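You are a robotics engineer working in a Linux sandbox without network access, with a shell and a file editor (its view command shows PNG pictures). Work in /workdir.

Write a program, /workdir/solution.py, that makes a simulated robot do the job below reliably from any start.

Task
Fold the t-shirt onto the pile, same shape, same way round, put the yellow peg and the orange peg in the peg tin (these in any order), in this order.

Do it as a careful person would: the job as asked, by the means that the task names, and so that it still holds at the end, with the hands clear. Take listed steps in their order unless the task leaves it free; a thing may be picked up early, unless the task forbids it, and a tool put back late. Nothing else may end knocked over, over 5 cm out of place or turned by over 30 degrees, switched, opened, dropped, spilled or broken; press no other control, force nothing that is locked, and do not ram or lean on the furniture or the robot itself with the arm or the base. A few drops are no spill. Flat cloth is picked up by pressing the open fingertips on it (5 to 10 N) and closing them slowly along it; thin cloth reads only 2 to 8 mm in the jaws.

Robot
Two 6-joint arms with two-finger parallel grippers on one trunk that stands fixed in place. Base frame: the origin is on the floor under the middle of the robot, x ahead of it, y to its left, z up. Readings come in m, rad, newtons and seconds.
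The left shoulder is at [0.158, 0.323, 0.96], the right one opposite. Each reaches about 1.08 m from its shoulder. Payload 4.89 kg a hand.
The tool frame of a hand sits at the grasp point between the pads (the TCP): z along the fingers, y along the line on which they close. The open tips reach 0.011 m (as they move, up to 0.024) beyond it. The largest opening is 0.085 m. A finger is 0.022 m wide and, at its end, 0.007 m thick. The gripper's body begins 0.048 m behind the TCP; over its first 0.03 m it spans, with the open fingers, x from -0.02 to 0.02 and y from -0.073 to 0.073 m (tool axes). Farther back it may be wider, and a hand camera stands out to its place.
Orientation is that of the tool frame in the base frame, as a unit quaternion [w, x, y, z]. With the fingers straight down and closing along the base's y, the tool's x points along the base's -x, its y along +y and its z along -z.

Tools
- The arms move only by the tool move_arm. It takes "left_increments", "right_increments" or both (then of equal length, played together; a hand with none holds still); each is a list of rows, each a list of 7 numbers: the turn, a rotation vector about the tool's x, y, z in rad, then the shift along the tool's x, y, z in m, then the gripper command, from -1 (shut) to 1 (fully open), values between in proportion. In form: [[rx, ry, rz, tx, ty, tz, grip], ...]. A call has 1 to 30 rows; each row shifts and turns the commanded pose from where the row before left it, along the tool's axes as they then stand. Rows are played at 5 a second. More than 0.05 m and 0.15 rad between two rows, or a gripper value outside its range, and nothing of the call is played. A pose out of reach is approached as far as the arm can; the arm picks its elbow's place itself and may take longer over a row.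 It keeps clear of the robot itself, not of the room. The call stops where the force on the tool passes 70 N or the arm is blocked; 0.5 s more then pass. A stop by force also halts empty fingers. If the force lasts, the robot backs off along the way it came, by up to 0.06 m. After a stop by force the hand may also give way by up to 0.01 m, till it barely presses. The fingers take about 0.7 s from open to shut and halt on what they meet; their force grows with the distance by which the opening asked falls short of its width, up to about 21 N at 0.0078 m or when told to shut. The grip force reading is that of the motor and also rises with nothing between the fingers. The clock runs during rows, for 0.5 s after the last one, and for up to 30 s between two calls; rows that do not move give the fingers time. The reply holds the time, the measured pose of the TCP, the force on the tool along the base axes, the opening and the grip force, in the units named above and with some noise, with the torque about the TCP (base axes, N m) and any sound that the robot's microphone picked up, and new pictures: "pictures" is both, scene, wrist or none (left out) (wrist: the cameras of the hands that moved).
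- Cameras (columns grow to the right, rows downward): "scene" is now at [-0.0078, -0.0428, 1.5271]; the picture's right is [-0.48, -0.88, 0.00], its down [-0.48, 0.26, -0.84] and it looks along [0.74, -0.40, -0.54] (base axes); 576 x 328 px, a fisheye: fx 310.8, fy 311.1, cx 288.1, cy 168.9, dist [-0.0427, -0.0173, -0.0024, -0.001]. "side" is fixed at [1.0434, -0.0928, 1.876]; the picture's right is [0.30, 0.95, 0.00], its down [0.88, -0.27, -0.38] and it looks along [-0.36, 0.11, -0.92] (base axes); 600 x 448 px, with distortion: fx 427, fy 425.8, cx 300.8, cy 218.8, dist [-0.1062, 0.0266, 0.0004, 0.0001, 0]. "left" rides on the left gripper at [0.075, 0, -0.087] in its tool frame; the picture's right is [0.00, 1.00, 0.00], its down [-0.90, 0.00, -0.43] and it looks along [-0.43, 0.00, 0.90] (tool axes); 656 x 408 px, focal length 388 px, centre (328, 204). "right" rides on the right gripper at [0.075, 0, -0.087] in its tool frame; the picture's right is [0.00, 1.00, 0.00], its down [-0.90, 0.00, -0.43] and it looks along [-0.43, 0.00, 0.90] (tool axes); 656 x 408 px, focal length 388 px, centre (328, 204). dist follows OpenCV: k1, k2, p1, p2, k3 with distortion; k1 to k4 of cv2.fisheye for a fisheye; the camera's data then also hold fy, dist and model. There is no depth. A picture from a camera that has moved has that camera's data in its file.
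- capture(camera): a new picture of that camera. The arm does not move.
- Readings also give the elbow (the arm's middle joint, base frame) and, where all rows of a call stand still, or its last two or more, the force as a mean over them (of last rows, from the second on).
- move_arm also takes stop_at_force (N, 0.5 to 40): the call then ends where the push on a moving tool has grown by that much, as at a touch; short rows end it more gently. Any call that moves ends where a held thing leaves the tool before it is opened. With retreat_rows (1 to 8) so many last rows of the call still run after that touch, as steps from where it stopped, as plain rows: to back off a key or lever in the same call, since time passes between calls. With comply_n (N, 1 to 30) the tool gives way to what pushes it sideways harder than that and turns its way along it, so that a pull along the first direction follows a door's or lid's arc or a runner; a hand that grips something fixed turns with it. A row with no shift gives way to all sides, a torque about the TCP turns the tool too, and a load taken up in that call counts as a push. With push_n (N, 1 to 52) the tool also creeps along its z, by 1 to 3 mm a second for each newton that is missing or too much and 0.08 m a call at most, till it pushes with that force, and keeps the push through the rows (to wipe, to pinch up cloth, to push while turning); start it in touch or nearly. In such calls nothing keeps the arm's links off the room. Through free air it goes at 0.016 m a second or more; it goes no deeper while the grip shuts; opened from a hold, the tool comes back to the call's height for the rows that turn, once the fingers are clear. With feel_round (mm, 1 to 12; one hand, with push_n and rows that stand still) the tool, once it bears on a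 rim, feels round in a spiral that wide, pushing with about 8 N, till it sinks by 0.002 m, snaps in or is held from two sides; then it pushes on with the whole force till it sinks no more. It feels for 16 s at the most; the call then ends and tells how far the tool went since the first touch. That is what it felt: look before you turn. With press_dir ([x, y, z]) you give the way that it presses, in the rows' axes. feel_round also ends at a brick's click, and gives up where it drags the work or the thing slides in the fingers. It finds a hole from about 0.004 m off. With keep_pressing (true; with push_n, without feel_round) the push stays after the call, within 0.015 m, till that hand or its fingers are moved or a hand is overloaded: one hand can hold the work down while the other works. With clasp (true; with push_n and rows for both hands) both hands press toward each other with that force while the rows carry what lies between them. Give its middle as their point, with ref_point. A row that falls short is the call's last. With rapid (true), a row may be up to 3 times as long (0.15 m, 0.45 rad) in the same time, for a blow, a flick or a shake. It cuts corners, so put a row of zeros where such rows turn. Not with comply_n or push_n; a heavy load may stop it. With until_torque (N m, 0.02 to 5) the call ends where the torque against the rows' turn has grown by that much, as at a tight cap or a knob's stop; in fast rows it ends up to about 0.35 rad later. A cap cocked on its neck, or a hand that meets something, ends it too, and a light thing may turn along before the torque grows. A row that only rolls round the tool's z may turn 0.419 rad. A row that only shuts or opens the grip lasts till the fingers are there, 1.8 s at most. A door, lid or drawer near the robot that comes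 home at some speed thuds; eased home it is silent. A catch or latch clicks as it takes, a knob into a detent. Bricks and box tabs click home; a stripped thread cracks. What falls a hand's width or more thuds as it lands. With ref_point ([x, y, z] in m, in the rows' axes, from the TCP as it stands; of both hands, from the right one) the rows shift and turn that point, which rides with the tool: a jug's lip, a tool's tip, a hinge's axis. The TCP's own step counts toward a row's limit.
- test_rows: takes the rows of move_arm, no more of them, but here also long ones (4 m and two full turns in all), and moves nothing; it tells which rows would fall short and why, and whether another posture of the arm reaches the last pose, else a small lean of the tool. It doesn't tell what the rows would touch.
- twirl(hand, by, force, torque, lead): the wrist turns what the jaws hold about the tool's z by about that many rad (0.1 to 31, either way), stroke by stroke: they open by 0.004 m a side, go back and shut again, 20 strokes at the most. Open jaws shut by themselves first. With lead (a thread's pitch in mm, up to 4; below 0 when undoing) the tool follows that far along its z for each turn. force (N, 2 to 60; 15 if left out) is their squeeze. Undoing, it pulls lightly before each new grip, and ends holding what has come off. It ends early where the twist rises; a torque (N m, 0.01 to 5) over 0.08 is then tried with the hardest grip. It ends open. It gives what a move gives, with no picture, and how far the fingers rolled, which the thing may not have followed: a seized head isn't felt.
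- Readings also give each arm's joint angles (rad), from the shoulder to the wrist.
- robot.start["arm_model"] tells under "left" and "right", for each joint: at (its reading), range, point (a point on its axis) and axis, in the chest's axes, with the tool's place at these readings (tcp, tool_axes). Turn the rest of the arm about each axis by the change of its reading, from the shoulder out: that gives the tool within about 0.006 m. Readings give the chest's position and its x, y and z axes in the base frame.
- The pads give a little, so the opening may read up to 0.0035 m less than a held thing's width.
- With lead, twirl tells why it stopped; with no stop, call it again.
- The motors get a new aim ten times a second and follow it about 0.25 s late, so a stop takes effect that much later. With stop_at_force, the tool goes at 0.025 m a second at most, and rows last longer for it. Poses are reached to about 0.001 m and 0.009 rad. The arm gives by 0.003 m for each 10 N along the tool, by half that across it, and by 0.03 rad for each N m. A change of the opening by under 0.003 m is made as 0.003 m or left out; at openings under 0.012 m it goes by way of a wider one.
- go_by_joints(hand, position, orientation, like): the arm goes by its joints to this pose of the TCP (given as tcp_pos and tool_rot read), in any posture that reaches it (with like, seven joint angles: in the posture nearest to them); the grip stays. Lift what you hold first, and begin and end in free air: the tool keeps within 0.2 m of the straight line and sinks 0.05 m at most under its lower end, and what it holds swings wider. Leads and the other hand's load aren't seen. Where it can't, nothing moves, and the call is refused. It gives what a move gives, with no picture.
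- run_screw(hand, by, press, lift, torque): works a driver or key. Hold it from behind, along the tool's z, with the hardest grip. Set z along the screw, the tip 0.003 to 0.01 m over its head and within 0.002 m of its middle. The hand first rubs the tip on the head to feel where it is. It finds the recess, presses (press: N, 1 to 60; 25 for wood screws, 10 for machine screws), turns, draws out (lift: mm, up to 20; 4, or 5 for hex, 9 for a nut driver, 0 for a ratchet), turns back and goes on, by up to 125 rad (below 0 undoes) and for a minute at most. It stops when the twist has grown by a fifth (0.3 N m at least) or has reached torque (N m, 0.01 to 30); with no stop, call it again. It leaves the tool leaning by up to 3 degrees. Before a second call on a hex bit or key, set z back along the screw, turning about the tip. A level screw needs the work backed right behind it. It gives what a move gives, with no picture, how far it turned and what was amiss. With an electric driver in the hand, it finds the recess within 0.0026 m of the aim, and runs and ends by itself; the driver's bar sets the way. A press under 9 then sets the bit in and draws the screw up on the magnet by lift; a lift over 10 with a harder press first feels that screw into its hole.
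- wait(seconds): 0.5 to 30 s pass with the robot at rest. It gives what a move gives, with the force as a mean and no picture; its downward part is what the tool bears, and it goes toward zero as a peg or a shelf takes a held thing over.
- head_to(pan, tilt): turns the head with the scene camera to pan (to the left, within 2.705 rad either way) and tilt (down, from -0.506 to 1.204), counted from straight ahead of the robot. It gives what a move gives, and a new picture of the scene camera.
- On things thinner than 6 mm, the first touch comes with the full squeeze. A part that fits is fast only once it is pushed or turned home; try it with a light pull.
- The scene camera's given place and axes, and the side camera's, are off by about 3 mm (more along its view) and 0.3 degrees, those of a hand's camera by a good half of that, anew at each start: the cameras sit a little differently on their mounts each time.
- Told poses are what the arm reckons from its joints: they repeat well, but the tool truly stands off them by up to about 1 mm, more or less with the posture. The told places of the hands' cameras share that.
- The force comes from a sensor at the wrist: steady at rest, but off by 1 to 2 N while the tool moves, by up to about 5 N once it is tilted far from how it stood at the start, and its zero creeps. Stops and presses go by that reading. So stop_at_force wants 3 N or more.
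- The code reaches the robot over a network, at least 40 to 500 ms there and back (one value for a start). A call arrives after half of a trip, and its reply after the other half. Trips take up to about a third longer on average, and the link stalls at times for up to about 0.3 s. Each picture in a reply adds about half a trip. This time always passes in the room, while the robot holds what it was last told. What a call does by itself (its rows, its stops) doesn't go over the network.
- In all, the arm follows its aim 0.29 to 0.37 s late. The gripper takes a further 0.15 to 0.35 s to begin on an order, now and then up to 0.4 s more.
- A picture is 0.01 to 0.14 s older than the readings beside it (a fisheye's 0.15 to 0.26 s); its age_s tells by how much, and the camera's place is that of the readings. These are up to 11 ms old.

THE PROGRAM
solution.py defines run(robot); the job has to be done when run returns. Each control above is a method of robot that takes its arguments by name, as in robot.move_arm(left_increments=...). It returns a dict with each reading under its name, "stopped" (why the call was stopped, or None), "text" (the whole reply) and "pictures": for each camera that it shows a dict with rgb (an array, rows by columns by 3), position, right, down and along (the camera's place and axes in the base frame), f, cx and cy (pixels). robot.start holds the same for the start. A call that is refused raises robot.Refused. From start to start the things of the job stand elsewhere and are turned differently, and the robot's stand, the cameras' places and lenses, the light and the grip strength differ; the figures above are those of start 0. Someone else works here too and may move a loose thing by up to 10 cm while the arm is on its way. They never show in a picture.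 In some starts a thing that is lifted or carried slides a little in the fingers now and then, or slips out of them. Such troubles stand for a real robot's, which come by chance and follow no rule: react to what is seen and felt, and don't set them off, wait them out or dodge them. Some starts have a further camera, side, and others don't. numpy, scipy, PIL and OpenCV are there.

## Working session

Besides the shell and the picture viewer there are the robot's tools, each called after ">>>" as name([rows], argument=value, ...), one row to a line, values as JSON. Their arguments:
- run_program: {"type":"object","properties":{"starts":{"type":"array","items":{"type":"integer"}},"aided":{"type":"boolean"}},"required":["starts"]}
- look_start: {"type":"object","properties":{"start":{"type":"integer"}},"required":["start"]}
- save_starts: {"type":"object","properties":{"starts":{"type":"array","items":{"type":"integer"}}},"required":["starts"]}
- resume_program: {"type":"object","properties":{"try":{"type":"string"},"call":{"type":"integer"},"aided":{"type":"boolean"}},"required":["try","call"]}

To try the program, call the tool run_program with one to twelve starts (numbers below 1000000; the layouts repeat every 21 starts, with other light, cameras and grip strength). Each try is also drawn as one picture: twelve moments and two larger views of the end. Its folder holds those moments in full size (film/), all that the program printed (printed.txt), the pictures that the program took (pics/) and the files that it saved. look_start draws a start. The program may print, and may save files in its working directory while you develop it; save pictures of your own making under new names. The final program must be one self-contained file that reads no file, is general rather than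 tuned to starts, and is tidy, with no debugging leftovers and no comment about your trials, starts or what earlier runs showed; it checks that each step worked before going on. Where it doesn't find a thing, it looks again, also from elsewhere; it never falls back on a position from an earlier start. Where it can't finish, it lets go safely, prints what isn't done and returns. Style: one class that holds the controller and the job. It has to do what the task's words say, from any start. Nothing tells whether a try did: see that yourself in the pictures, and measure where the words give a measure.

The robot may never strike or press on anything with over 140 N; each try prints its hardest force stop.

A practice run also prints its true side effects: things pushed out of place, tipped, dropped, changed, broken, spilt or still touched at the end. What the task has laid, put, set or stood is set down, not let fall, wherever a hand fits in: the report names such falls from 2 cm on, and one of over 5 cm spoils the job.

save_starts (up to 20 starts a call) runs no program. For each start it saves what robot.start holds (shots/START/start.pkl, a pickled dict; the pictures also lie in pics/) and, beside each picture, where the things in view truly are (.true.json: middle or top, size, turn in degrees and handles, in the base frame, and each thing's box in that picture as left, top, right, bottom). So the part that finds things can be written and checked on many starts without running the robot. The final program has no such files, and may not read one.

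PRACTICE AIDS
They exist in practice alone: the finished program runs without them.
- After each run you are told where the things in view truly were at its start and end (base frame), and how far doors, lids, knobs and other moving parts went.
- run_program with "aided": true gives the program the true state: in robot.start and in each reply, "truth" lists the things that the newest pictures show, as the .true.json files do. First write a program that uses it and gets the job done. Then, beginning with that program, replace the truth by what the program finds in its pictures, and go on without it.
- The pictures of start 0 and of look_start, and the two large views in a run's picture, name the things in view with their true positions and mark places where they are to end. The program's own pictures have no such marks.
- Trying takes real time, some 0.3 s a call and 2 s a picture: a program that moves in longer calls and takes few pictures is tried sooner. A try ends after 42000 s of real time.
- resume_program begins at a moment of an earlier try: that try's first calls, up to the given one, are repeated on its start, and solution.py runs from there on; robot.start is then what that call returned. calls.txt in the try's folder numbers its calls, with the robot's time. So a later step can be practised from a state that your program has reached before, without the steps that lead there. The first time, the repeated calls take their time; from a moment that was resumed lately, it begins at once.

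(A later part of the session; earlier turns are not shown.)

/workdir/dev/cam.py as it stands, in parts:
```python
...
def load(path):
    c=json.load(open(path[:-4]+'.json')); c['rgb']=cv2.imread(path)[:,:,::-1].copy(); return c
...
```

View /workdir/v/s.png

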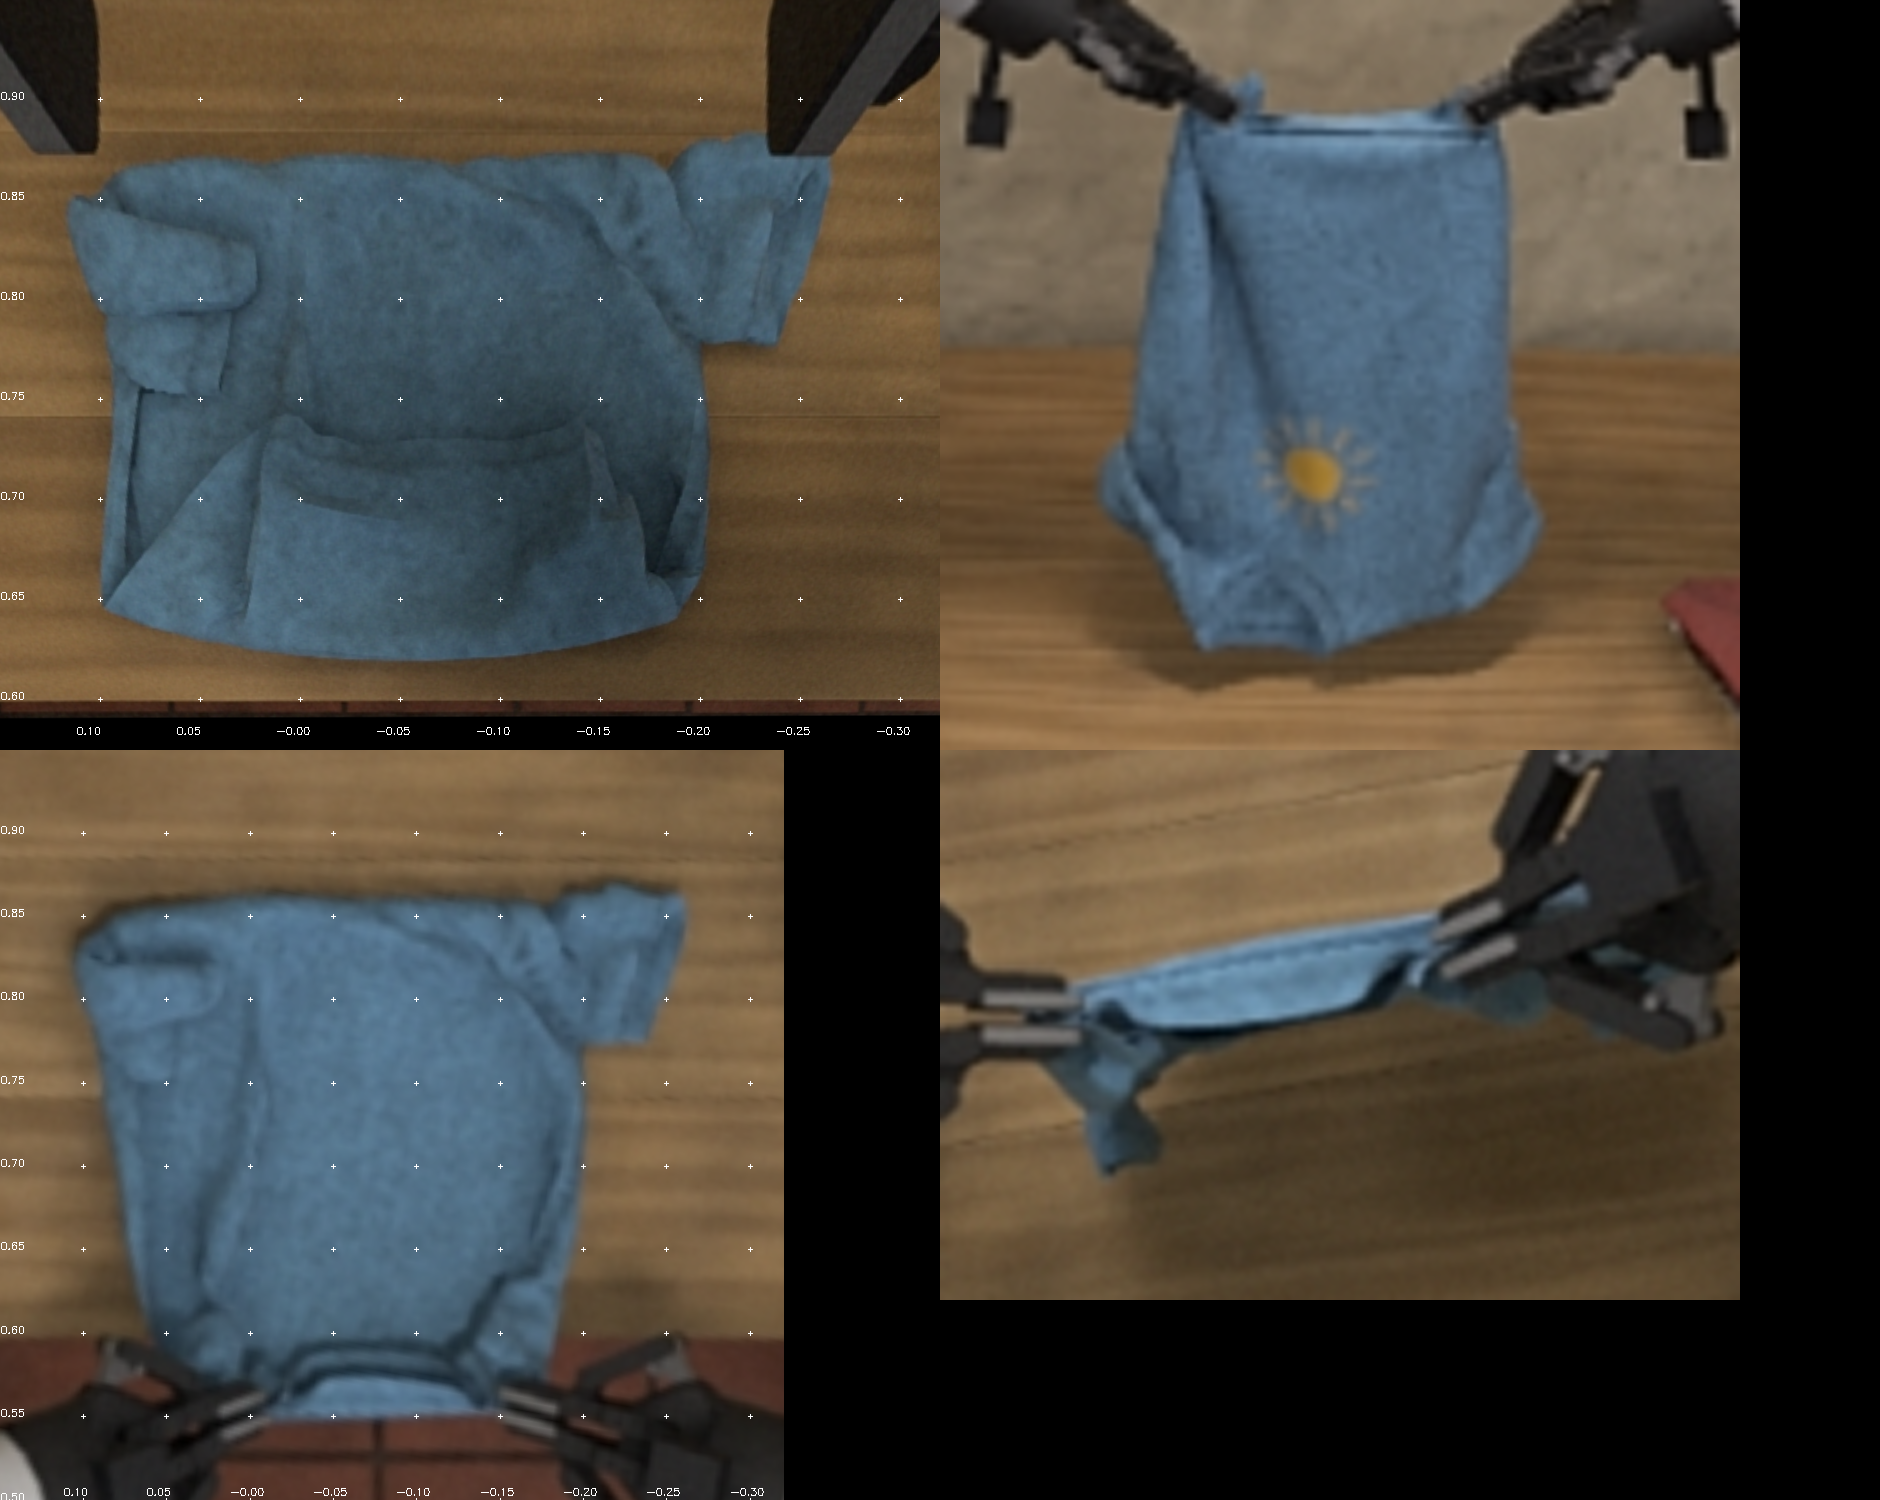

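```bash
cd /workdir; cat > dev/lib.py <<'E'
import numpy as np, cv2, time
from scipy.spatial.transform import Rotation as Rot
np.set_printoptions(precision=3,suppress=True,linewidth=200)
DOWN=np.array([[-1.,0,0],[0,1,0],[0,0,-1]])
HANDS=('left','right'); ZT=0.74
SG={'left':1,'right':-1}
D=np.radians
def Rz(a): return Rot.from_rotvec([0,0,a]).as_matrix()
def U(a): return np.array([np.cos(a),np.sin(a)])
def ang(v): return np.arctan2(v[1],v[0])
def wrap(a,about=0,period=2*np.pi): return about+(a-about+period/2)%period-period/2
def ext(w): return 0.024-(0.0572-np.sqrt(0.0572**2-(max(w/2-0.005,0))**2))
def P(xy,z,yaw,tilt=0,head=None,w=0.):
    """tip pose: x,y,height over table,yaw,lean x,lean y,width"""
    l=tilt*U(yaw if head is None else head)
    return np.array([xy[0],xy[1],z,yaw,l[0],l[1],w],float)
def mod(p,xy=None,z=None,w=None,yaw=None,dxy=None,dz=0):
    p=p.copy()
    if xy is not None: p[:2]=xy
    if dxy is not None: p[:2]+=dxy
    if z is not None: p[2]=z
    if w is not None: p[6]=w
    if yaw is not None: p[3]=yaw
    p[2]+=dz
    return p
def frame(p):
    R=Rot.from_rotvec([p[5],-p[4],0]).as_matrix()@Rz(p[3])@DOWN
    return np.array([p[0],p[1],ZT+p[2]])-ext(p[6])*R[:,2],R
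def unframe(t,R,w,about):
    z=R[:,2]; a=np.arccos(np.clip(-z[2],-1,1)); l=z[:2]/max(np.linalg.norm(z[:2]),1e-9)*a
    Y=Rot.from_rotvec([-l[1],l[0],0]).as_matrix()@R@DOWN.T
    tip=t+ext(w)*z
    return np.array([tip[0],tip[1],tip[2]-ZT,wrap(np.arctan2(Y[1,0],Y[0,0]),about),l[0],l[1],w])
def posture(h,pose):
    p,R=frame(pose); sg=-SG[h]
    b=np.array([0.06,-0.42*sg,0.96]); z=R[:,2]; W=p-0.242*z; d=W-b; r=np.hypot(d[0],d[1])
    a=np.arctan2(d[1],d[0])-sg*np.arcsin(min(0.134/r,1)); n=np.array([-np.sin(a),np.cos(a),0])
    u=np.cross(z,n); sn=np.linalg.norm(u); u/=sn; C=W-0.1*u-sg*0.134*n
    return dict(margin=0.817-np.linalg.norm(C-b),sing=sn,C=C,q6=sg*np.arctan2(u@R[:,1],-u@R[:,0]))
def heading(h,xy): return ang(np.array(xy[:2])-[0.06,0.42*SG[h]])
def leaned(h,p,least=0,most=50,margin=0.012,head=None):
    """lean about the closing axis as little as reach allows"""
    head=wrap(p[3],heading(h,p),np.pi) if head is None else head
    for t in np.arange(least,most+1,2.5):
        q=p.copy(); q[4:6]=D(t)*U(head)
        if posture(h,q)['margin']>margin: break
    return q
def reachable(h,p,margin=0.012,most=80):
    """add lean toward the arm's heading till the pose is in reach"""
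    q=p.copy(); d=U(heading(h,p))
    while posture(h,q)['margin']<margin and np.linalg.norm(q[4:6])<D(most): q[4:6]+=D(2)*d
    return q
class B:
    def __init__(s,robot):
        s.r=robot; s.last=robot.start; s.t0=time.time(); s.truth=robot.start.get('truth'); s.cmd={}
        for h in HANDS:
            w=robot.start[h+'_opening']; s.cmd[h]=unframe(*s.pose(h),min(w,0.085) if w>0.014 else 0.,0)
    def pose(s,h):
        q=s.last[h+'_tool_rot']; return np.array(s.last[h+'_tcp_pos']),Rot.from_quat([q[1],q[2],q[3],q[0]]).as_matrix()
    def log(s,*a): print(f"[{s.last['time_s']:.1f} | {time.time()-s.t0:.0f}]",*a,flush=True)
    def thing(s,n): return [t for t in s.truth if n in t['name']][0]
    def state(s,tag=''):
        L=s.last
        s.log(tag,*[f"{h[0]}: p{np.array(L[h+'_tcp_pos'])} F{np.array(L[h+'_ft_force'])} o{L[h+'_opening']} g{L[h+'_grasp_force']}" for h in HANDS if h+'_tcp_pos' in L])
        for t in L.get('truth') or []:
            if 'sky' in t['name']: s.save('    ',*[v for k,v in t.items() if k in('own_corners','neck','lies_open','top_z')])
    def save(s,*a): print(*a)
    def call(s,name,tag='',**k):
        r=getattr(s.r,name)(**k); s.last={**s.last,'truth':None,**r}; s.truth=r.get('truth') or s.truth
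        for l in r['text'].split('\n'):
            if not l.startswith(('time_s','left_','right_','chest','head pan','left joints','right joints','taken')): print('   !',l[:300])
        if name!='capture': s.state(name+' '+tag)
        return r
    def path(s,*steps,pics='none',tag='',**kw):
        hs=[h for h in HANDS if any(h in st for st in steps)]; rows={h:[] for h in hs}; rapid=False
        for st in steps:
            v=st.get('v',0.048); N=st.get('n',1)
            goal={h:s.cmd[h] if st.get(h) is None else st[h] for h in hs}
            for h in hs:
                d=goal[h]-s.cmd[h]
                N=max(N,int(np.ceil(np.linalg.norm(frame(goal[h])[0]-frame(s.cmd[h])[0])/v-1e-6)),int(np.ceil(np.linalg.norm(d[3:6])/st.get('r',max(v,0.048)*2.9)-1e-6)))
                k=posture(h,goal[h])
                if k['margin']<0.003 or k['sing']<0.3 or abs(k['q6'])>3.0: print('   ? reach',h,goal[h],k)
            for h in hs:
                p0,R0=frame(s.cmd[h])
                for i in range(1,N+1):
                    q=s.cmd[h]+(goal[h]-s.cmd[h])*i/N; p,R=frame(q); rv=Rot.from_matrix(R0.T@R).as_rotvec(); t=R0.T@(p-p0)
                    rows[h].append([float(x) for x in (*rv,*t,np.clip(q[6]/0.0425-1,-1,1))]); p0,R0=p,R
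                    rapid|=np.linalg.norm(t)>0.0499 or np.linalg.norm(rv)>0.1499
                s.cmd[h]=goal[h]
        N=len(rows[hs[0]])
        if rapid: kw['rapid']=True
        for i in range(0,N,30):
            r=s.call('move_arm',f'{tag} ({min(30,N-i)} rows{" R" if rapid else ""})',**{h+'_increments':rows[h][i:i+30] for h in hs},pictures=pics if i+30>=N else 'none',**kw)
            if r['stopped']: break
        for h in hs:
            if r['stopped'] or np.linalg.norm(s.pose(h)[0]-frame(s.cmd[h])[0])>0.01: s.cmd[h]=unframe(*s.pose(h),s.cmd[h][6],s.cmd[h][3])
        return r
    def cap(s,c):
        try: return s.call('capture',c,camera=c)['pictures'][c]
        except s.r.Refused: pass
    def pinch(s,G,press=0.0005,n=4,hover=0.05,wait=3):
        """G: hand -> (open pose on the table, shift of the tip while closing)"""
        def at(h,z,f):
            p,shift=G[h]; R=frame(p)[1]
            return mod(p,z=z+0.011*abs(R[2,0]),w=p[6]*(1-f),dxy=np.asarray(shift)*f)
        st=[{h:at(h,hover,0) for h in G}|{'v':0.12},{h:at(h,0.007,0) for h in G},{h:at(h,-press,0) for h in G}|{'n':2}]
        st+=[{h:at(h,-press,1) for h in G}|{'n':n},{'n':wait}]
        return st
def heap(b,pts):
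    t=b.thing('sky'); c=np.array(t['centre'][:2]); n=np.array(t['neck'][:2])-c
    a=np.arctan2(n[1],n[0])-np.arctan2(0.112,0.027)
    return (np.array(pts)-[0.887,-0.328])@Rz(a)[:2,:2].T+c,a
E
cat > dev/e4.py <<'E'
VAR={0.5195:dict(edge=0.6,yc=-0.06,pile=(0.815,-0.455,15),dz=0.0,swing=0,one=0),
     0.5599:dict(edge=0.6,yc=-0.06,pile=(0.815,-0.455,15),dz=0.05,swing=1,one=1),
     0.5246:dict(edge=0.7,yc=-0.04,pile=(0.93,-0.41,-4),dz=0.05,swing=1,one=0),
     0.6371:dict(edge=0.7,yc=-0.04,pile=(0.93,-0.41,-4),dz=0.025,swing=2,one=1),
     0.6345:dict(edge=0.6,yc=-0.07,pile=(0.83,-0.43,-10),dz=0.08,swing=2,one=0)}
def run(robot):
    b=B(robot); V=VAR.get(robot.start['left_tcp_pos'][0])
    if V is None: return timing(b)
    print(V); edge,yc=V['edge'],V['yc']
    b.call('head_to',pan=0.0,tilt=0.62)
    two=lambda f,**k:{h:f(h,SG[h]) for h in HANDS}|k
    cur=lambda f,**k:{h:f(b.cmd[h],SG[h]) for h in HANDS}|k
    def look(x,y,z,pre=(),tag='look'):
        b.path(*pre,{'left':P((edge-0.02,yc+0.36),0.22,0,w=0.085),'right':reachable('right',P((x,y),z,0,w=0.085)),'v':0.13},tag=tag,pics='wrist')
        return np.array(b.thing('sky')['own_corners'])[:,:2],np.array(b.thing('sky')['neck'][:2])
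    # A
    (N,S),a=heap(b,[(0.887,-0.207),(0.95,-0.42)])
    G={'left':(leaned('left',P(N,0,a-D(89),w=0.05)),(0,0)),'right':(leaned('right',P(S,0,a-D(9),w=0.05)),(0,0))}
    hang=lambda x,z,dz,**k:two(lambda h,g:reachable(h,P((x,yc+g*0.13),z-g*dz/2,-g*D(70),D(40))),**k)
    b.path(*b.pinch(G,hover=0.08),two(lambda h,g:reachable(h,mod(G[h][0],z=0.15,w=0)),v=0.08),hang(edge+0.24,0.44,V['dz'],v=0.08),tag='pinch A',pics='scene')
    st=[hang(edge+0.28,0.34,V['dz']),hang(edge+0.06,0.12,V['dz']/2),hang(edge+0.02,0.025,0)]
    st+=[{h:mod(st[-1][h],w=0.04,dz=0.003) for h in HANDS}|{'n':2},{h:mod(st[-1][h],w=0.04,dz=0.003) for h in HANDS},{h:mod(st[-1][h],w=0.05,dz=0.1,dxy=(-0.02,0.05*SG[h])) for h in HANDS}|{'v':0.06}]
    c,neck=look(edge+0.08,yc,0.4,st,'lay A')
    # B
    H={'left':c[1],'right':c[0]}; e=ang(H['left']-H['right'])-np.pi/2; G={}
    for h in HANDS:
        out=e+SG[h]*D(45)
        G[h]=(leaned(h,P(H[h]-0.025*U(out),0,e+SG[h]*D(135),w=0.045)),-0.018*U(out))
    half=0.135
    hold=lambda x,z,yaw=100,t=35,hd=60,**k:two(lambda h,g:reachable(h,P((x,yc+g*half),z,g*D(yaw),D(t),-g*D(hd)),margin=0.008),**k)
    x0=edge+0.1 if V['swing'] else edge+0.35
    b.path(*b.pinch(G),two(lambda h,g:reachable(h,mod(G[h][0],z=0.12,w=0,dxy=G[h][1]-[0.03,0])),v=0.06),hold(min(x0,0.85),0.49,t=55,hd=35,v=0.08),{'n':2},tag='pinch B',pics='both')
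    if V['swing']==0: st=[hold(1.04,0.47,t=55,hd=35),hold(1.04,0.425,t=55,hd=35),hold(edge+0.1,0.1,60,30,80)]
    if V['swing']==1: st=[hold(edge+0.1,0.49,t=55,hd=35),hold(1.02,0.46,t=55,hd=35,v=0.11),hold(0.92,0.30,t=55,hd=35,v=0.1),hold(edge+0.1,0.1,60,30,80,v=0.07)]
    if V['swing']==2: st=[hold(edge-0.08,0.49,t=55,hd=35,v=0.1),hold(1.0,0.45,t=55,hd=35,v=0.14),hold(0.92,0.27,t=55,hd=35,v=0.12),hold(edge+0.1,0.1,60,30,80,v=0.07)]
    b.path(*st,hold(edge+0.04,0.02,45,25,90),tag='lay B',pics='scene'); b.cap('side')
    fin=lambda u,z,yaw,w=0,**k:two(lambda h,g:P((edge+0.04,yc+g*u),z,g*D(yaw),D(30),-g*D(90),w),**k)
    c,neck=look(edge+0.16,yc,0.42,[fin(0.1,0.05,0,r=0.3),fin(0.05,0.025,-45,r=0.3),fin(0.05,0.028,-45,0.025,n=2),{'n':1},fin(0.09,0.11,-45,0.025)],'corners in')
    b.cap('side')
    # C
    mid=(c[0]+c[1])/2; mid[1]=yc; ax=(neck-mid)/np.linalg.norm(neck-mid); e=ang(ax); lf=U(e+np.pi/2); G={}; T={}
    for h,k in (('left',2),('right',3)):
        g=SG[h]; p=c[k]-0.035*ax-g*0.03*lf; u=g*(p-neck)@lf
        print(h,'sleeve u',u,'v',(neck-c[k])@ax)
        G[h]=(leaned(h,P(p,0,e,w=0.045),most=35),-g*0.018*lf); q=p+G[h][1]; u-=0.018
        T[h]=[reachable(h,P(q-g*lf*f*2*(u-0.088),z,e,D(20)),most=45) for f,z in((0.2,0.05),(0.6,0.065),(1,0.02))]
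        T[h]+=[mod(T[h][-1],w=0.03,dz=0.003),reachable(h,mod(T[h][-1],w=0.03,dz=0.1,dxy=(-0.05,g*0.03)))]
    b.path(*b.pinch(G),tag='pinch C',pics='wrist')
    L,R=T['left'],T['right']
    c,neck=look(edge+0.16,yc,0.42,[{'left':L[0]},{'left':L[1]},{'left':L[2]},{'left':L[3],'n':2},{'n':1},{'left':L[4],'v':0.06},
       {'left':P((edge+0.1,yc+0.3),0.15,0,w=0.03),'right':R[0],'v':0.13},{'right':R[1]},{'right':R[2]},{'right':R[3],'n':2},{'n':1},{'right':R[4],'v':0.06}],'sleeves')
    b.cap('side')
    # D
    mid=(c[0]+c[1])/2; ax=(neck-mid)/np.linalg.norm(neck-mid); e=ang(ax); lf=U(e+np.pi/2); Lg=(neck-mid)@ax; print('length',Lg)
    hs={'right':0.0} if V['one'] else {'left':0.062,'right':-0.062}
    def hp(h,s_,z,w=0):
        if V['one']: return reachable(h,P(mid+s_*ax,z,e+D(90),0,w=w))
        return reachable(h,P(mid+s_*ax+hs[h]*lf,z,e-SG[h]*D(90),D(22),w=w))
    G={h:(hp(h,0.015,0,0.05),0.02*ax) for h in hs}
    b.path(*b.pinch(G),tag='pinch D',pics='wrist')
    drag=min(max(neck[0]-0.93,0),0.5)
    S_=lambda s_,z,w=0,**k:{h:hp(h,s_,z,w) for h in hs}|k
    end=Lg-drag-0.04
    c,neck=look(0.74,yc,0.3,[S_(0.035-drag,0.015),S_(0.1-drag,0.09),S_(0.22-drag,0.13),S_(end-0.05,0.07),S_(end,0.025),S_(end,0.028,0.03,n=2),{'n':1},S_(end-0.03,0.12,0.03,v=0.06)],'fold D')
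    b.cap('side')
    # E
    r=b.cap('right'); cs=np.array(b.thing('sky')['corners'])[:,:2]; print('corners',cs)
    f=(cs-neck)@ax; near=cs[np.argsort(f)[:2]].mean(0); ln=(neck-near)@ax; print('packet length',ln)
    G={'right':(P(near+0.015*ax,0,e-D(90),w=0.065),0.025*ax)}
    b.path(*b.pinch(G),tag='pinch E',pics='wrist')
    px,py,pa=V['pile']; pa=D(pa); pd=U(pa); pc=np.array([px,py])
    R_=lambda xy,z,yaw,t=0,w=0,**k:{'right':reachable('right',P(xy,z,yaw,D(t),pa,w))}|k
    b.path(R_(near+0.08*ax,0.1,e-D(90)),R_(near+0.17*ax,0.24,e-D(90)),R_(near+0.15*ax,0.3,e-D(90)),R_(pc+0.06*pd,0.3,pa+D(90),10,r=0.3),{'n':2},tag='carry',pics='both'); b.cap('side')
    b.path(R_(pc+0.125*pd,0.265,pa+D(90),25),R_(pc+0.115*pd,0.24,pa+D(90),25),R_(pc-0.03*pd,0.115,pa+D(90),45),R_(pc-0.085*pd,0.062,pa+D(90),55),R_(pc-0.085*pd,0.065,pa+D(90),55,0.025,n=2),{'n':1},R_(pc-0.14*pd,0.08,pa+D(90),55,0.025),tag='place',pics='scene')
    look(px-0.08,py,0.25); b.cap('side')
def timing(b):
    R=lambda x,y,z,yaw=0,t=0,w=0.05,**k:{'right':P((x,y),z,D(yaw),D(t),w=w)}|k
    L=lambda x,y,z,yaw=0,t=0,w=0.05,**k:{'left':P((x,y),z,D(yaw),D(t),w=w)}|k
    b.path(R(0.5,-0.3,0.3)|L(0.5,0.3,0.3),tag='go')
    b.path(R(0.5,-0.3,0.3,n=5),tag='still')
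    b.path(R(0.5,-0.3,0.3,w=0,n=5),tag='close only')
    b.path(R(0.52,-0.3,0.3,w=0.05,n=5),tag='open w/ shift')
    b.path(R(0.52,-0.3,0.304,w=0.0,n=4),tag='close w/ tiny shift')
    b.path(R(0.52,-0.3,0.5,w=0.0),R(0.52,-0.3,0.3,w=0.0),tag='updown')
    b.path(R(0.52,-0.3,0.6,w=0.0,v=0.14),R(0.52,-0.3,0.3,w=0.0,v=0.14),tag='updown rapid')
    b.path(R(0.52,-0.3,0.3,120,w=0.0,v=0.14),tag='roll rapid')
    b.path(R(0.52,-0.3,0.3,90,45,w=0.0,v=0.14),tag='tilt rapid')
    b.path(R(0.6,-0.1,0.3,90,25,w=0.0)|L(0.6,0.1,0.3,-90,25,w=0),tag='near')
    b.path(R(0.6,-0.06,0.3,90,25,w=0.0)|L(0.6,0.06,0.3,-90,25,w=0),tag='nearer')
    b.path(R(0.8,-0.06,0.3,90,25,w=0.0)|L(0.8,0.06,0.3,-90,25,w=0),tag='along near')
    b.path(R(0.8,-0.02,0.3,90,25,w=0.0)|L(0.8,0.02,0.3,-90,25,w=0),tag='nearest')
    b.path(R(0.7,-0.15,0.3,0,0,w=0.05)|L(0.7,0.15,0.3,0,0,w=0.05),tag='vertical')
    b.path(R(0.7,-0.06,0.3,0,0,w=0.05)|L(0.7,0.06,0.3,0,0,w=0.05),tag='vertical near')
    b.path(R(0.7,-0.3,0.3)|L(0.7,0.2,0.3),tag='apart')
    b.path(R(0.97,-0.3,0.3,0,25),tag='far')
    b.path(R(0.99,-0.3,0.1,0,10),tag='far down')
    b.path(R(0.6,-0.3,0.3),tag='back')
    t=[t for t in b.truth if t['name']=='peg tin'][0]; c=np.array(t.get('top',t.get('centre'))[:2]); a=wrap(D(t['yaw']),0,np.pi)
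    rim=c+0.043*U(a+np.pi/2)
    b.path({'left':P(rim,0.1,a,w=0.04)},pics='wrist',tag='over tin')
    b.path({'left':P(rim,0.015,a,w=0.04)},{'left':P(rim,0.015,a,w=0)},pics='wrist',tag='tin grip')
    b.path({'left':P(rim,0.03,a)*[1,1,1,1,1,1,0]},{'left':P(rim+[-0.1,0.08],0.03,a)},{'n':3},pics='both',tag='tin carry')
    b.path({'left':P(rim+[-0.1,0.08],0.015,a)},{'left':P(rim+[-0.1,0.08],0.015,a,w=0.04)},{'left':P(rim+[-0.1,0.08],0.15,a,w=0.04)},pics='wrist',tag='tin down')
    b.path({'left':P(rim+[-0.1,0.08],0.015,a,w=0.04)},{'left':P(rim+[-0.1,0.08],0.015,a,w=0)},{'left':P(rim+[-0.1,0.08],0.03,a)},{'left':P(rim,0.03,a)},{'left':P(rim,0.015,a)},{'left':P(rim,0.015,a,w=0.04)},{'left':P(rim,0.15,a,w=0.04)},pics='wrist',tag='tin back')
E
cat dev/lib.py dev/e4.py > solution.py
cat > dev/fake.py <<'E'
import pickle, json, numpy as np, sys
from scipy.spatial.transform import Rotation as Rot
class Fake:
    class Refused(Exception): pass
    def __init__(s,start,hook=None):
        s.start=pickle.load(open(f'/workdir/shots/{start}/start.pkl','rb')); s.start['truth']=json.load(open(f'/workdir/shots/{start}/pics/000_side.true.json'))['things']; s.st=dict(s.start); s.hook=hook; s.n=0
    def rep(s):
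        s.n+=1
        if s.hook: s.hook(s)
        return {**s.st,'text':'taken'}
    def head_to(s,**k): return s.rep()
    def wait(s,**k): return s.rep()
    def capture(s,**k): return s.rep()
    def move_arm(s,rapid=False,**k):
        for h in('left','right'):
            rows=k.get(h+'_increments')
            if not rows: continue
            assert len(rows)<=30
            q=s.st[h+'_tool_rot']; R=Rot.from_quat([*q[1:],q[0]]); p=np.array(s.st[h+'_tcp_pos'])
            for r in rows:
                m=3 if rapid else 1
                assert np.linalg.norm(r[:3])<=0.15*m and np.linalg.norm(r[3:6])<=0.05*m,r
                p=p+R.apply(r[3:6]); R=R*Rot.from_rotvec(r[:3])
            q=R.as_quat(); s.st[h+'_tool_rot']=[q[3],*q[:3]]; s.st[h+'_tcp_pos']=list(p)
        s.st['time_s']+=0.2*len(rows or k.get('left_increments'))+0.7
        return s.rep()
E
python3 - <<'E'
import sys; sys.path.insert(0,'/workdir/dev'); sys.path.insert(0,'/workdir')
from fake import *; import solution as S
S.B.save=lambda *a:None
for st in (3,31,14):
    f=Fake(st); V=S.VAR.get(f.start['left_tcp_pos'][0]); 
    orig=S.B.path
    def path(s,*a,tag='',**k):
        t=s.thing('sky')
        if V:
            e,y=V['edge'],V['yc']
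            if tag=='lay A': t['own_corners']=[[e+.24,y-.14,0],[e+.29,y+.14,0],[0,0,0],[0,0,0]]
            if tag=='corners in': t['own_corners']=[[e+.02,y-.04,0],[e+.02,y+.04,0],[e+.37,y+.23,0],[e+.37,y-.23,0]]; t['neck']=[e+.43,y,0]
            if tag=='fold D': t['neck']=[.93,y,0]; t['corners']=[[.72,y-.09,0],[.72,y+.09,0],[.94,y-.09,0],[.94,y+.09,0]]
        return orig(s,*a,tag=tag,**k)
    S.B.path=path; S.run(f); S.B.path=orig
E
```

```text
{'edge': 0.7, 'yc': -0.04, 'pile': (0.93, -0.41, -4), 'dz': 0.05, 'swing': 1, 'one': 0}
[0.0 | 0] head_to  l: p[0.525 0.359 1.104] F[0. 0. 0.] o0.0853 g0.1 r: p[ 0.539 -0.153  1.103] F[0. 0. 0.] o0.0853 g0.1
[5.5 | 0] move_arm pinch A (24 rows R) l: p[0.933 0.105 1.173] F[0. 0. 0.] o0.0853 g0.1 r: p[ 0.932 -0.185  1.222] F[0. 0. 0.] o0.0853 g0.1
[10.6 | 0] move_arm lay A (22 rows R) l: p[0.68 0.32 0.97] F[0. 0. 0.] o0.0853 g0.1 r: p[ 0.779 -0.04   1.15 ] F[0. 0. 0.] o0.0853 g0.1
[17.1 | 0] move_arm pinch B (29 rows R) l: p[0.784 0.106 1.244] F[0. 0. 0.] o0.0853 g0.1 r: p[ 0.784 -0.186  1.244] F[0. 0. 0.] o0.0853 g0.1
[20.6 | 0] move_arm lay B (14 rows R) l: p[0.74  0.105 0.782] F[0. 0. 0.] o0.0853 g0.1 r: p[ 0.74  -0.185  0.782] F[0. 0. 0.] o0.0853 g0.1
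[24.1 | 0] move_arm corners in (14 rows R) l: p[0.68 0.32 0.97] F[0. 0. 0.] o0.0853 g0.1 r: p[ 0.857 -0.041  1.169] F[0. 0. 0.] o0.0853 g0.1
left sleeve u 0.2 v 0.06000000000000005
right sleeve u 0.2 v 0.06000000000000005
[27.6 | 0] move_arm pinch C (14 rows R) l: p[1.025 0.142 0.766] F[0. 0. 0.] o0.0853 g0.1 r: p[ 1.027 -0.222  0.766] F[0. 0. 0.] o0.0853 g0.1
   ? reach left [ 1.035 -0.046  0.02   0.     0.79  -0.211  0.   ] {'margin': np.float64(-6.168886400637064e-05), 'sing': np.float64(0.9985344111412882), 'C': array([0.827, 0.153, 0.869]), 'q6': np.float64(0.311527886315872)}
   ? reach left [ 1.035 -0.046  0.023  0.     0.79  -0.211  0.03 ] {'margin': np.float64(-0.00042841917595315415), 'sing': np.float64(0.9985365438597662), 'C': array([0.827, 0.153, 0.871]), 'q6': np.float64(0.3114907699875431)}
   ? reach left [ 1.035 -0.046  0.023  0.     0.79  -0.211  0.03 ] {'margin': np.float64(-0.00042841917595315415), 'sing': np.float64(0.9985365438597662), 'C': array([0.827, 0.153, 0.871]), 'q6': np.float64(0.3114907699875431)}
[33.5 | 0] move_arm sleeves (26 rows R) l: p[0.68 0.32 0.97] F[0. 0. 0.] o0.0853 g0.1 r: p[ 0.857 -0.041  1.169] F[0. 0. 0.] o0.0853 g0.1
length 0.4099999999999999
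[37.2 | 0] move_arm pinch D (15 rows R) l: p[0.755 0.031 0.766] F[0. 0. 0.] o0.0853 g0.1 r: p[ 0.755 -0.111  0.766] F[0. 0. 0.] o0.0853 g0.1
[43.1 | 0] move_arm fold D (26 rows R) l: p[0.68 0.32 0.97] F[0. 0. 0.] o0.0853 g0.1 r: p[ 0.74 -0.04  1.05] F[0. 0. 0.] o0.0853 g0.1
corners [[ 0.72 -0.13]
 [ 0.72  0.05]
 [ 0.94 -0.13]
 [ 0.94  0.05]]
packet length 0.21000000000000008
[46.8 | 0] move_arm pinch E (15 rows R) l: p[0.68 0.32 0.97] F[0. 0. 0.] o0.0853 g0.1 r: p[ 0.76  -0.04   0.764] F[0. 0. 0.] o0.0853 g0.1
[51.9 | 0] move_arm carry (22 rows R) l: p[0.68 0.32 0.97] F[0. 0. 0.] o0.0853 g0.1 r: p[ 0.982 -0.414  1.063] F[0. 0. 0.] o0.0853 g0.1
[55.6 | 0] move_arm place (15 rows) l: p[0.68 0.32 0.97] F[0. 0. 0.] o0.0853 g0.1 r: p[ 0.771 -0.399  0.833] F[0. 0. 0.] o0.0853 g0.1
[57.3 | 0] move_arm look (5 rows R) l: p[0.68 0.32 0.97] F[0. 0. 0.] o0.0853 g0.1 r: p[ 0.85 -0.41  1.  ] F[0. 0. 0.] o0.0853 g0.1
{'edge': 0.6, 'yc': -0.06, 'pile': (0.815, -0.455, 15), 'dz': 0.05, 'swing': 1, 'one': 1}
[0.0 | 0] head_to  l: p[0.56  0.448 1.053] F[0. 0. 0.] o0.085 g0.1 r: p[ 0.55  -0.105  1.054] F[0. 0. 0.] o0.085 g0.1
[5.5 | 0] move_arm pinch A (24 rows R) l: p[0.835 0.084 1.173] F[0. 0. 0.] o0.085 g0.1 r: p[ 0.835 -0.204  1.223] F[0. 0. 0.] o0.085 g0.1
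[10.6 | 0] move_arm lay A (22 rows R) l: p[0.58 0.3  0.97] F[0. 0. 0.] o0.085 g0.1 r: p[ 0.68 -0.06  1.15] F[0. 0. 0.] o0.085 g0.1
[17.1 | 0] move_arm pinch B (29 rows R) l: p[0.684 0.086 1.244] F[0. 0. 0.] o0.085 g0.1 r: p[ 0.684 -0.206  1.244] F[0. 0. 0.] o0.085 g0.1
[20.6 | 0] move_arm lay B (14 rows R) l: p[0.64  0.085 0.782] F[0. 0. 0.] o0.085 g0.1 r: p[ 0.64  -0.205  0.782] F[0. 0. 0.] o0.085 g0.1
[24.1 | 0] move_arm corners in (14 rows R) l: p[0.58 0.3  0.97] F[0. 0. 0.] o0.085 g0.1 r: p[ 0.76 -0.06  1.17] F[0. 0. 0.] o0.085 g0.1
left sleeve u 0.2 v 0.06000000000000005
right sleeve u 0.2 v 0.06000000000000005
[27.6 | 0] move_arm pinch C (14 rows R) l: p[0.934 0.122 0.764] F[0. 0. 0.] o0.085 g0.1 r: p[ 0.935 -0.242  0.764] F[0. 0. 0.] o0.085 g0.1
[33.7 | 0] move_arm sleeves (27 rows R) l: p[0.58 0.3  0.97] F[0. 0. 0.] o0.085 g0.1 r: p[ 0.76 -0.06  1.17] F[0. 0. 0.] o0.085 g0.1
length 0.41000000000000003
[37.4 | 0] move_arm pinch D (15 rows R) l: p[0.58 0.3  0.97] F[0. 0. 0.] o0.085 g0.1 r: p[ 0.655 -0.06   0.764] F[0. 0. 0.] o0.085 g0.1
[42.9 | 0] move_arm fold D (24 rows R) l: p[0.58 0.3  0.97] F[0. 0. 0.] o0.085 g0.1 r: p[ 0.74 -0.06  1.05] F[0. 0. 0.] o0.085 g0.1
corners [[ 0.72 -0.15]
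 [ 0.72  0.03]
 [ 0.94 -0.15]
 [ 0.94  0.03]]
packet length 0.21000000000000008
[46.6 | 0] move_arm pinch E (15 rows R) l: p[0.58 0.3  0.97] F[0. 0. 0.] o0.085 g0.1 r: p[ 0.76  -0.06   0.764] F[0. 0. 0.] o0.085 g0.1
[51.9 | 0] move_arm carry (23 rows R) l: p[0.58 0.3  0.97] F[0. 0. 0.] o0.085 g0.1 r: p[ 0.869 -0.441  1.064] F[0. 0. 0.] o0.085 g0.1
[55.6 | 0] move_arm place (15 rows) l: p[0.58 0.3  0.97] F[0. 0. 0.] o0.085 g0.1 r: p[ 0.661 -0.496  0.833] F[0. 0. 0.] o0.085 g0.1
[57.5 | 0] move_arm look (6 rows R) l: p[0.58 0.3  0.97] F[0. 0. 0.] o0.085 g0.1 r: p[ 0.735 -0.455  1.   ] F[0. 0. 0.] o0.085 g0.1
[1.7 | 0] move_arm go (5 rows) l: p[0.5  0.3  1.06] F[0. 0. 0.] o0.0852 g0.1 r: p[ 0.5  -0.3   1.06] F[0. 0. 0.] o0.0852 g0.1
[3.4 | 0] move_arm still (5 rows) l: p[0.5  0.3  1.06] F[0. 0. 0.] o0.0852 g0.1 r: p[ 0.5  -0.3   1.06] F[0. 0. 0.] o0.0852 g0.1
[5.1 | 0] move_arm close only (5 rows) l: p[0.5  0.3  1.06] F[0. 0. 0.] o0.0852 g0.1 r: p[ 0.5   -0.3    1.064] F[0. 0. 0.] o0.0852 g0.1
[6.8 | 0] move_arm open w/ shift (5 rows) l: p[0.5  0.3  1.06] F[0. 0. 0.] o0.0852 g0.1 r: p[ 0.52 -0.3   1.06] F[0. 0. 0.] o0.0852 g0.1
[8.3 | 0] move_arm close w/ tiny shift (4 rows) l: p[0.5  0.3  1.06] F[0. 0. 0.] o0.0852 g0.1 r: p[ 0.52  -0.3    1.068] F[0. 0. 0.] o0.0852 g0.1
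[11.0 | 0] move_arm updown (10 rows) l: p[0.5  0.3  1.06] F[0. 0. 0.] o0.0852 g0.1 r: p[ 0.52  -0.3    1.064] F[0. 0. 0.] o0.0852 g0.1
[12.9 | 0] move_arm updown rapid (6 rows R) l: p[0.5  0.3  1.06] F[0. 0. 0.] o0.0852 g0.1 r: p[ 0.52  -0.3    1.064] F[0. 0. 0.] o0.0852 g0.1
[14.8 | 0] move_arm roll rapid (6 rows R) l: p[0.5  0.3  1.06] F[0. 0. 0.] o0.0852 g0.1 r: p[ 0.52  -0.3    1.064] F[0. 0. 0.] o0.0852 g0.1
[16.1 | 0] move_arm tilt rapid (3 rows R) l: p[0.5  0.3  1.06] F[0. 0. 0.] o0.0852 g0.1 r: p[ 0.52  -0.317  1.057] F[0. 0. 0.] o0.0852 g0.1
[19.2 | 0] move_arm near (12 rows) l: p[0.6   0.11  1.062] F[0. 0. 0.] o0.0852 g0.1 r: p[ 0.6   -0.11   1.062] F[0. 0. 0.] o0.0852 g0.1
[20.1 | 0] move_arm nearer (1 rows) l: p[0.6   0.07  1.062] F[0. 0. 0.] o0.0852 g0.1 r: p[ 0.6   -0.07   1.062] F[0. 0. 0.] o0.0852 g0.1
[21.8 | 0] move_arm along near (5 rows) l: p[0.8   0.07  1.062] F[0. 0. 0.] o0.0852 g0.1 r: p[ 0.8   -0.07   1.062] F[0. 0. 0.] o0.0852 g0.1
[22.7 | 0] move_arm nearest (1 rows) l: p[0.8   0.03  1.062] F[0. 0. 0.] o0.0852 g0.1 r: p[ 0.8   -0.03   1.062] F[0. 0. 0.] o0.0852 g0.1
[25.8 | 0] move_arm vertical (12 rows) l: p[0.7  0.15 1.06] F[0. 0. 0.] o0.0852 g0.1 r: p[ 0.7  -0.15  1.06] F[0. 0. 0.] o0.0852 g0.1
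[26.9 | 0] move_arm vertical near (2 rows) l: p[0.7  0.06 1.06] F[0. 0. 0.] o0.0852 g0.1 r: p[ 0.7  -0.06  1.06] F[0. 0. 0.] o0.0852 g0.1
[28.6 | 0] move_arm apart (5 rows) l: p[0.7  0.2  1.06] F[0. 0. 0.] o0.0852 g0.1 r: p[ 0.7  -0.3   1.06] F[0. 0. 0.] o0.0852 g0.1
[30.5 | 0] move_arm far (6 rows) l: p[0.7  0.2  1.06] F[0. 0. 0.] o0.0852 g0.1 r: p[ 0.961 -0.3    1.058] F[0. 0. 0.] o0.0852 g0.1
[32.2 | 0] move_arm far down (5 rows) l: p[0.7  0.2  1.06] F[0. 0. 0.] o0.0852 g0.1 r: p[ 0.986 -0.3    0.86 ] F[0. 0. 0.] o0.0852 g0.1
[34.9 | 0] move_arm back (10 rows) l: p[0.7  0.2  1.06] F[0. 0. 0.] o0.0852 g0.1 r: p[ 0.6  -0.3   1.06] F[0. 0. 0.] o0.0852 g0.1
[36.6 | 0] move_arm over tin (5 rows) l: p[0.794 0.186 0.862] F[0. 0. 0.] o0.0852 g0.1 r: p[ 0.6  -0.3   1.06] F[0. 0. 0.] o0.0852 g0.1
[37.9 | 0] move_arm tin grip (3 rows) l: p[0.794 0.186 0.779] F[0. 0. 0.] o0.0852 g0.1 r: p[ 0.6  -0.3   1.06] F[0. 0. 0.] o0.0852 g0.1
[40.0 | 0] move_arm tin carry (7 rows) l: p[0.694 0.266 0.794] F[0. 0. 0.] o0.0852 g0.1 r: p[ 0.6  -0.3   1.06] F[0. 0. 0.] o0.0852 g0.1
[41.7 | 0] move_arm tin down (5 rows) l: p[0.694 0.266 0.912] F[0. 0. 0.] o0.0852 g0.1 r: p[ 0.6  -0.3   1.06] F[0. 0. 0.] o0.0852 g0.1
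[45.0 | 0] move_arm tin back (13 rows) l: p[0.794 0.186 0.912] F[0. 0. 0.] o0.0852 g0.1 r: p[ 0.6  -0.3   1.06] F[0. 0. 0.] o0.0852 g0.1
```

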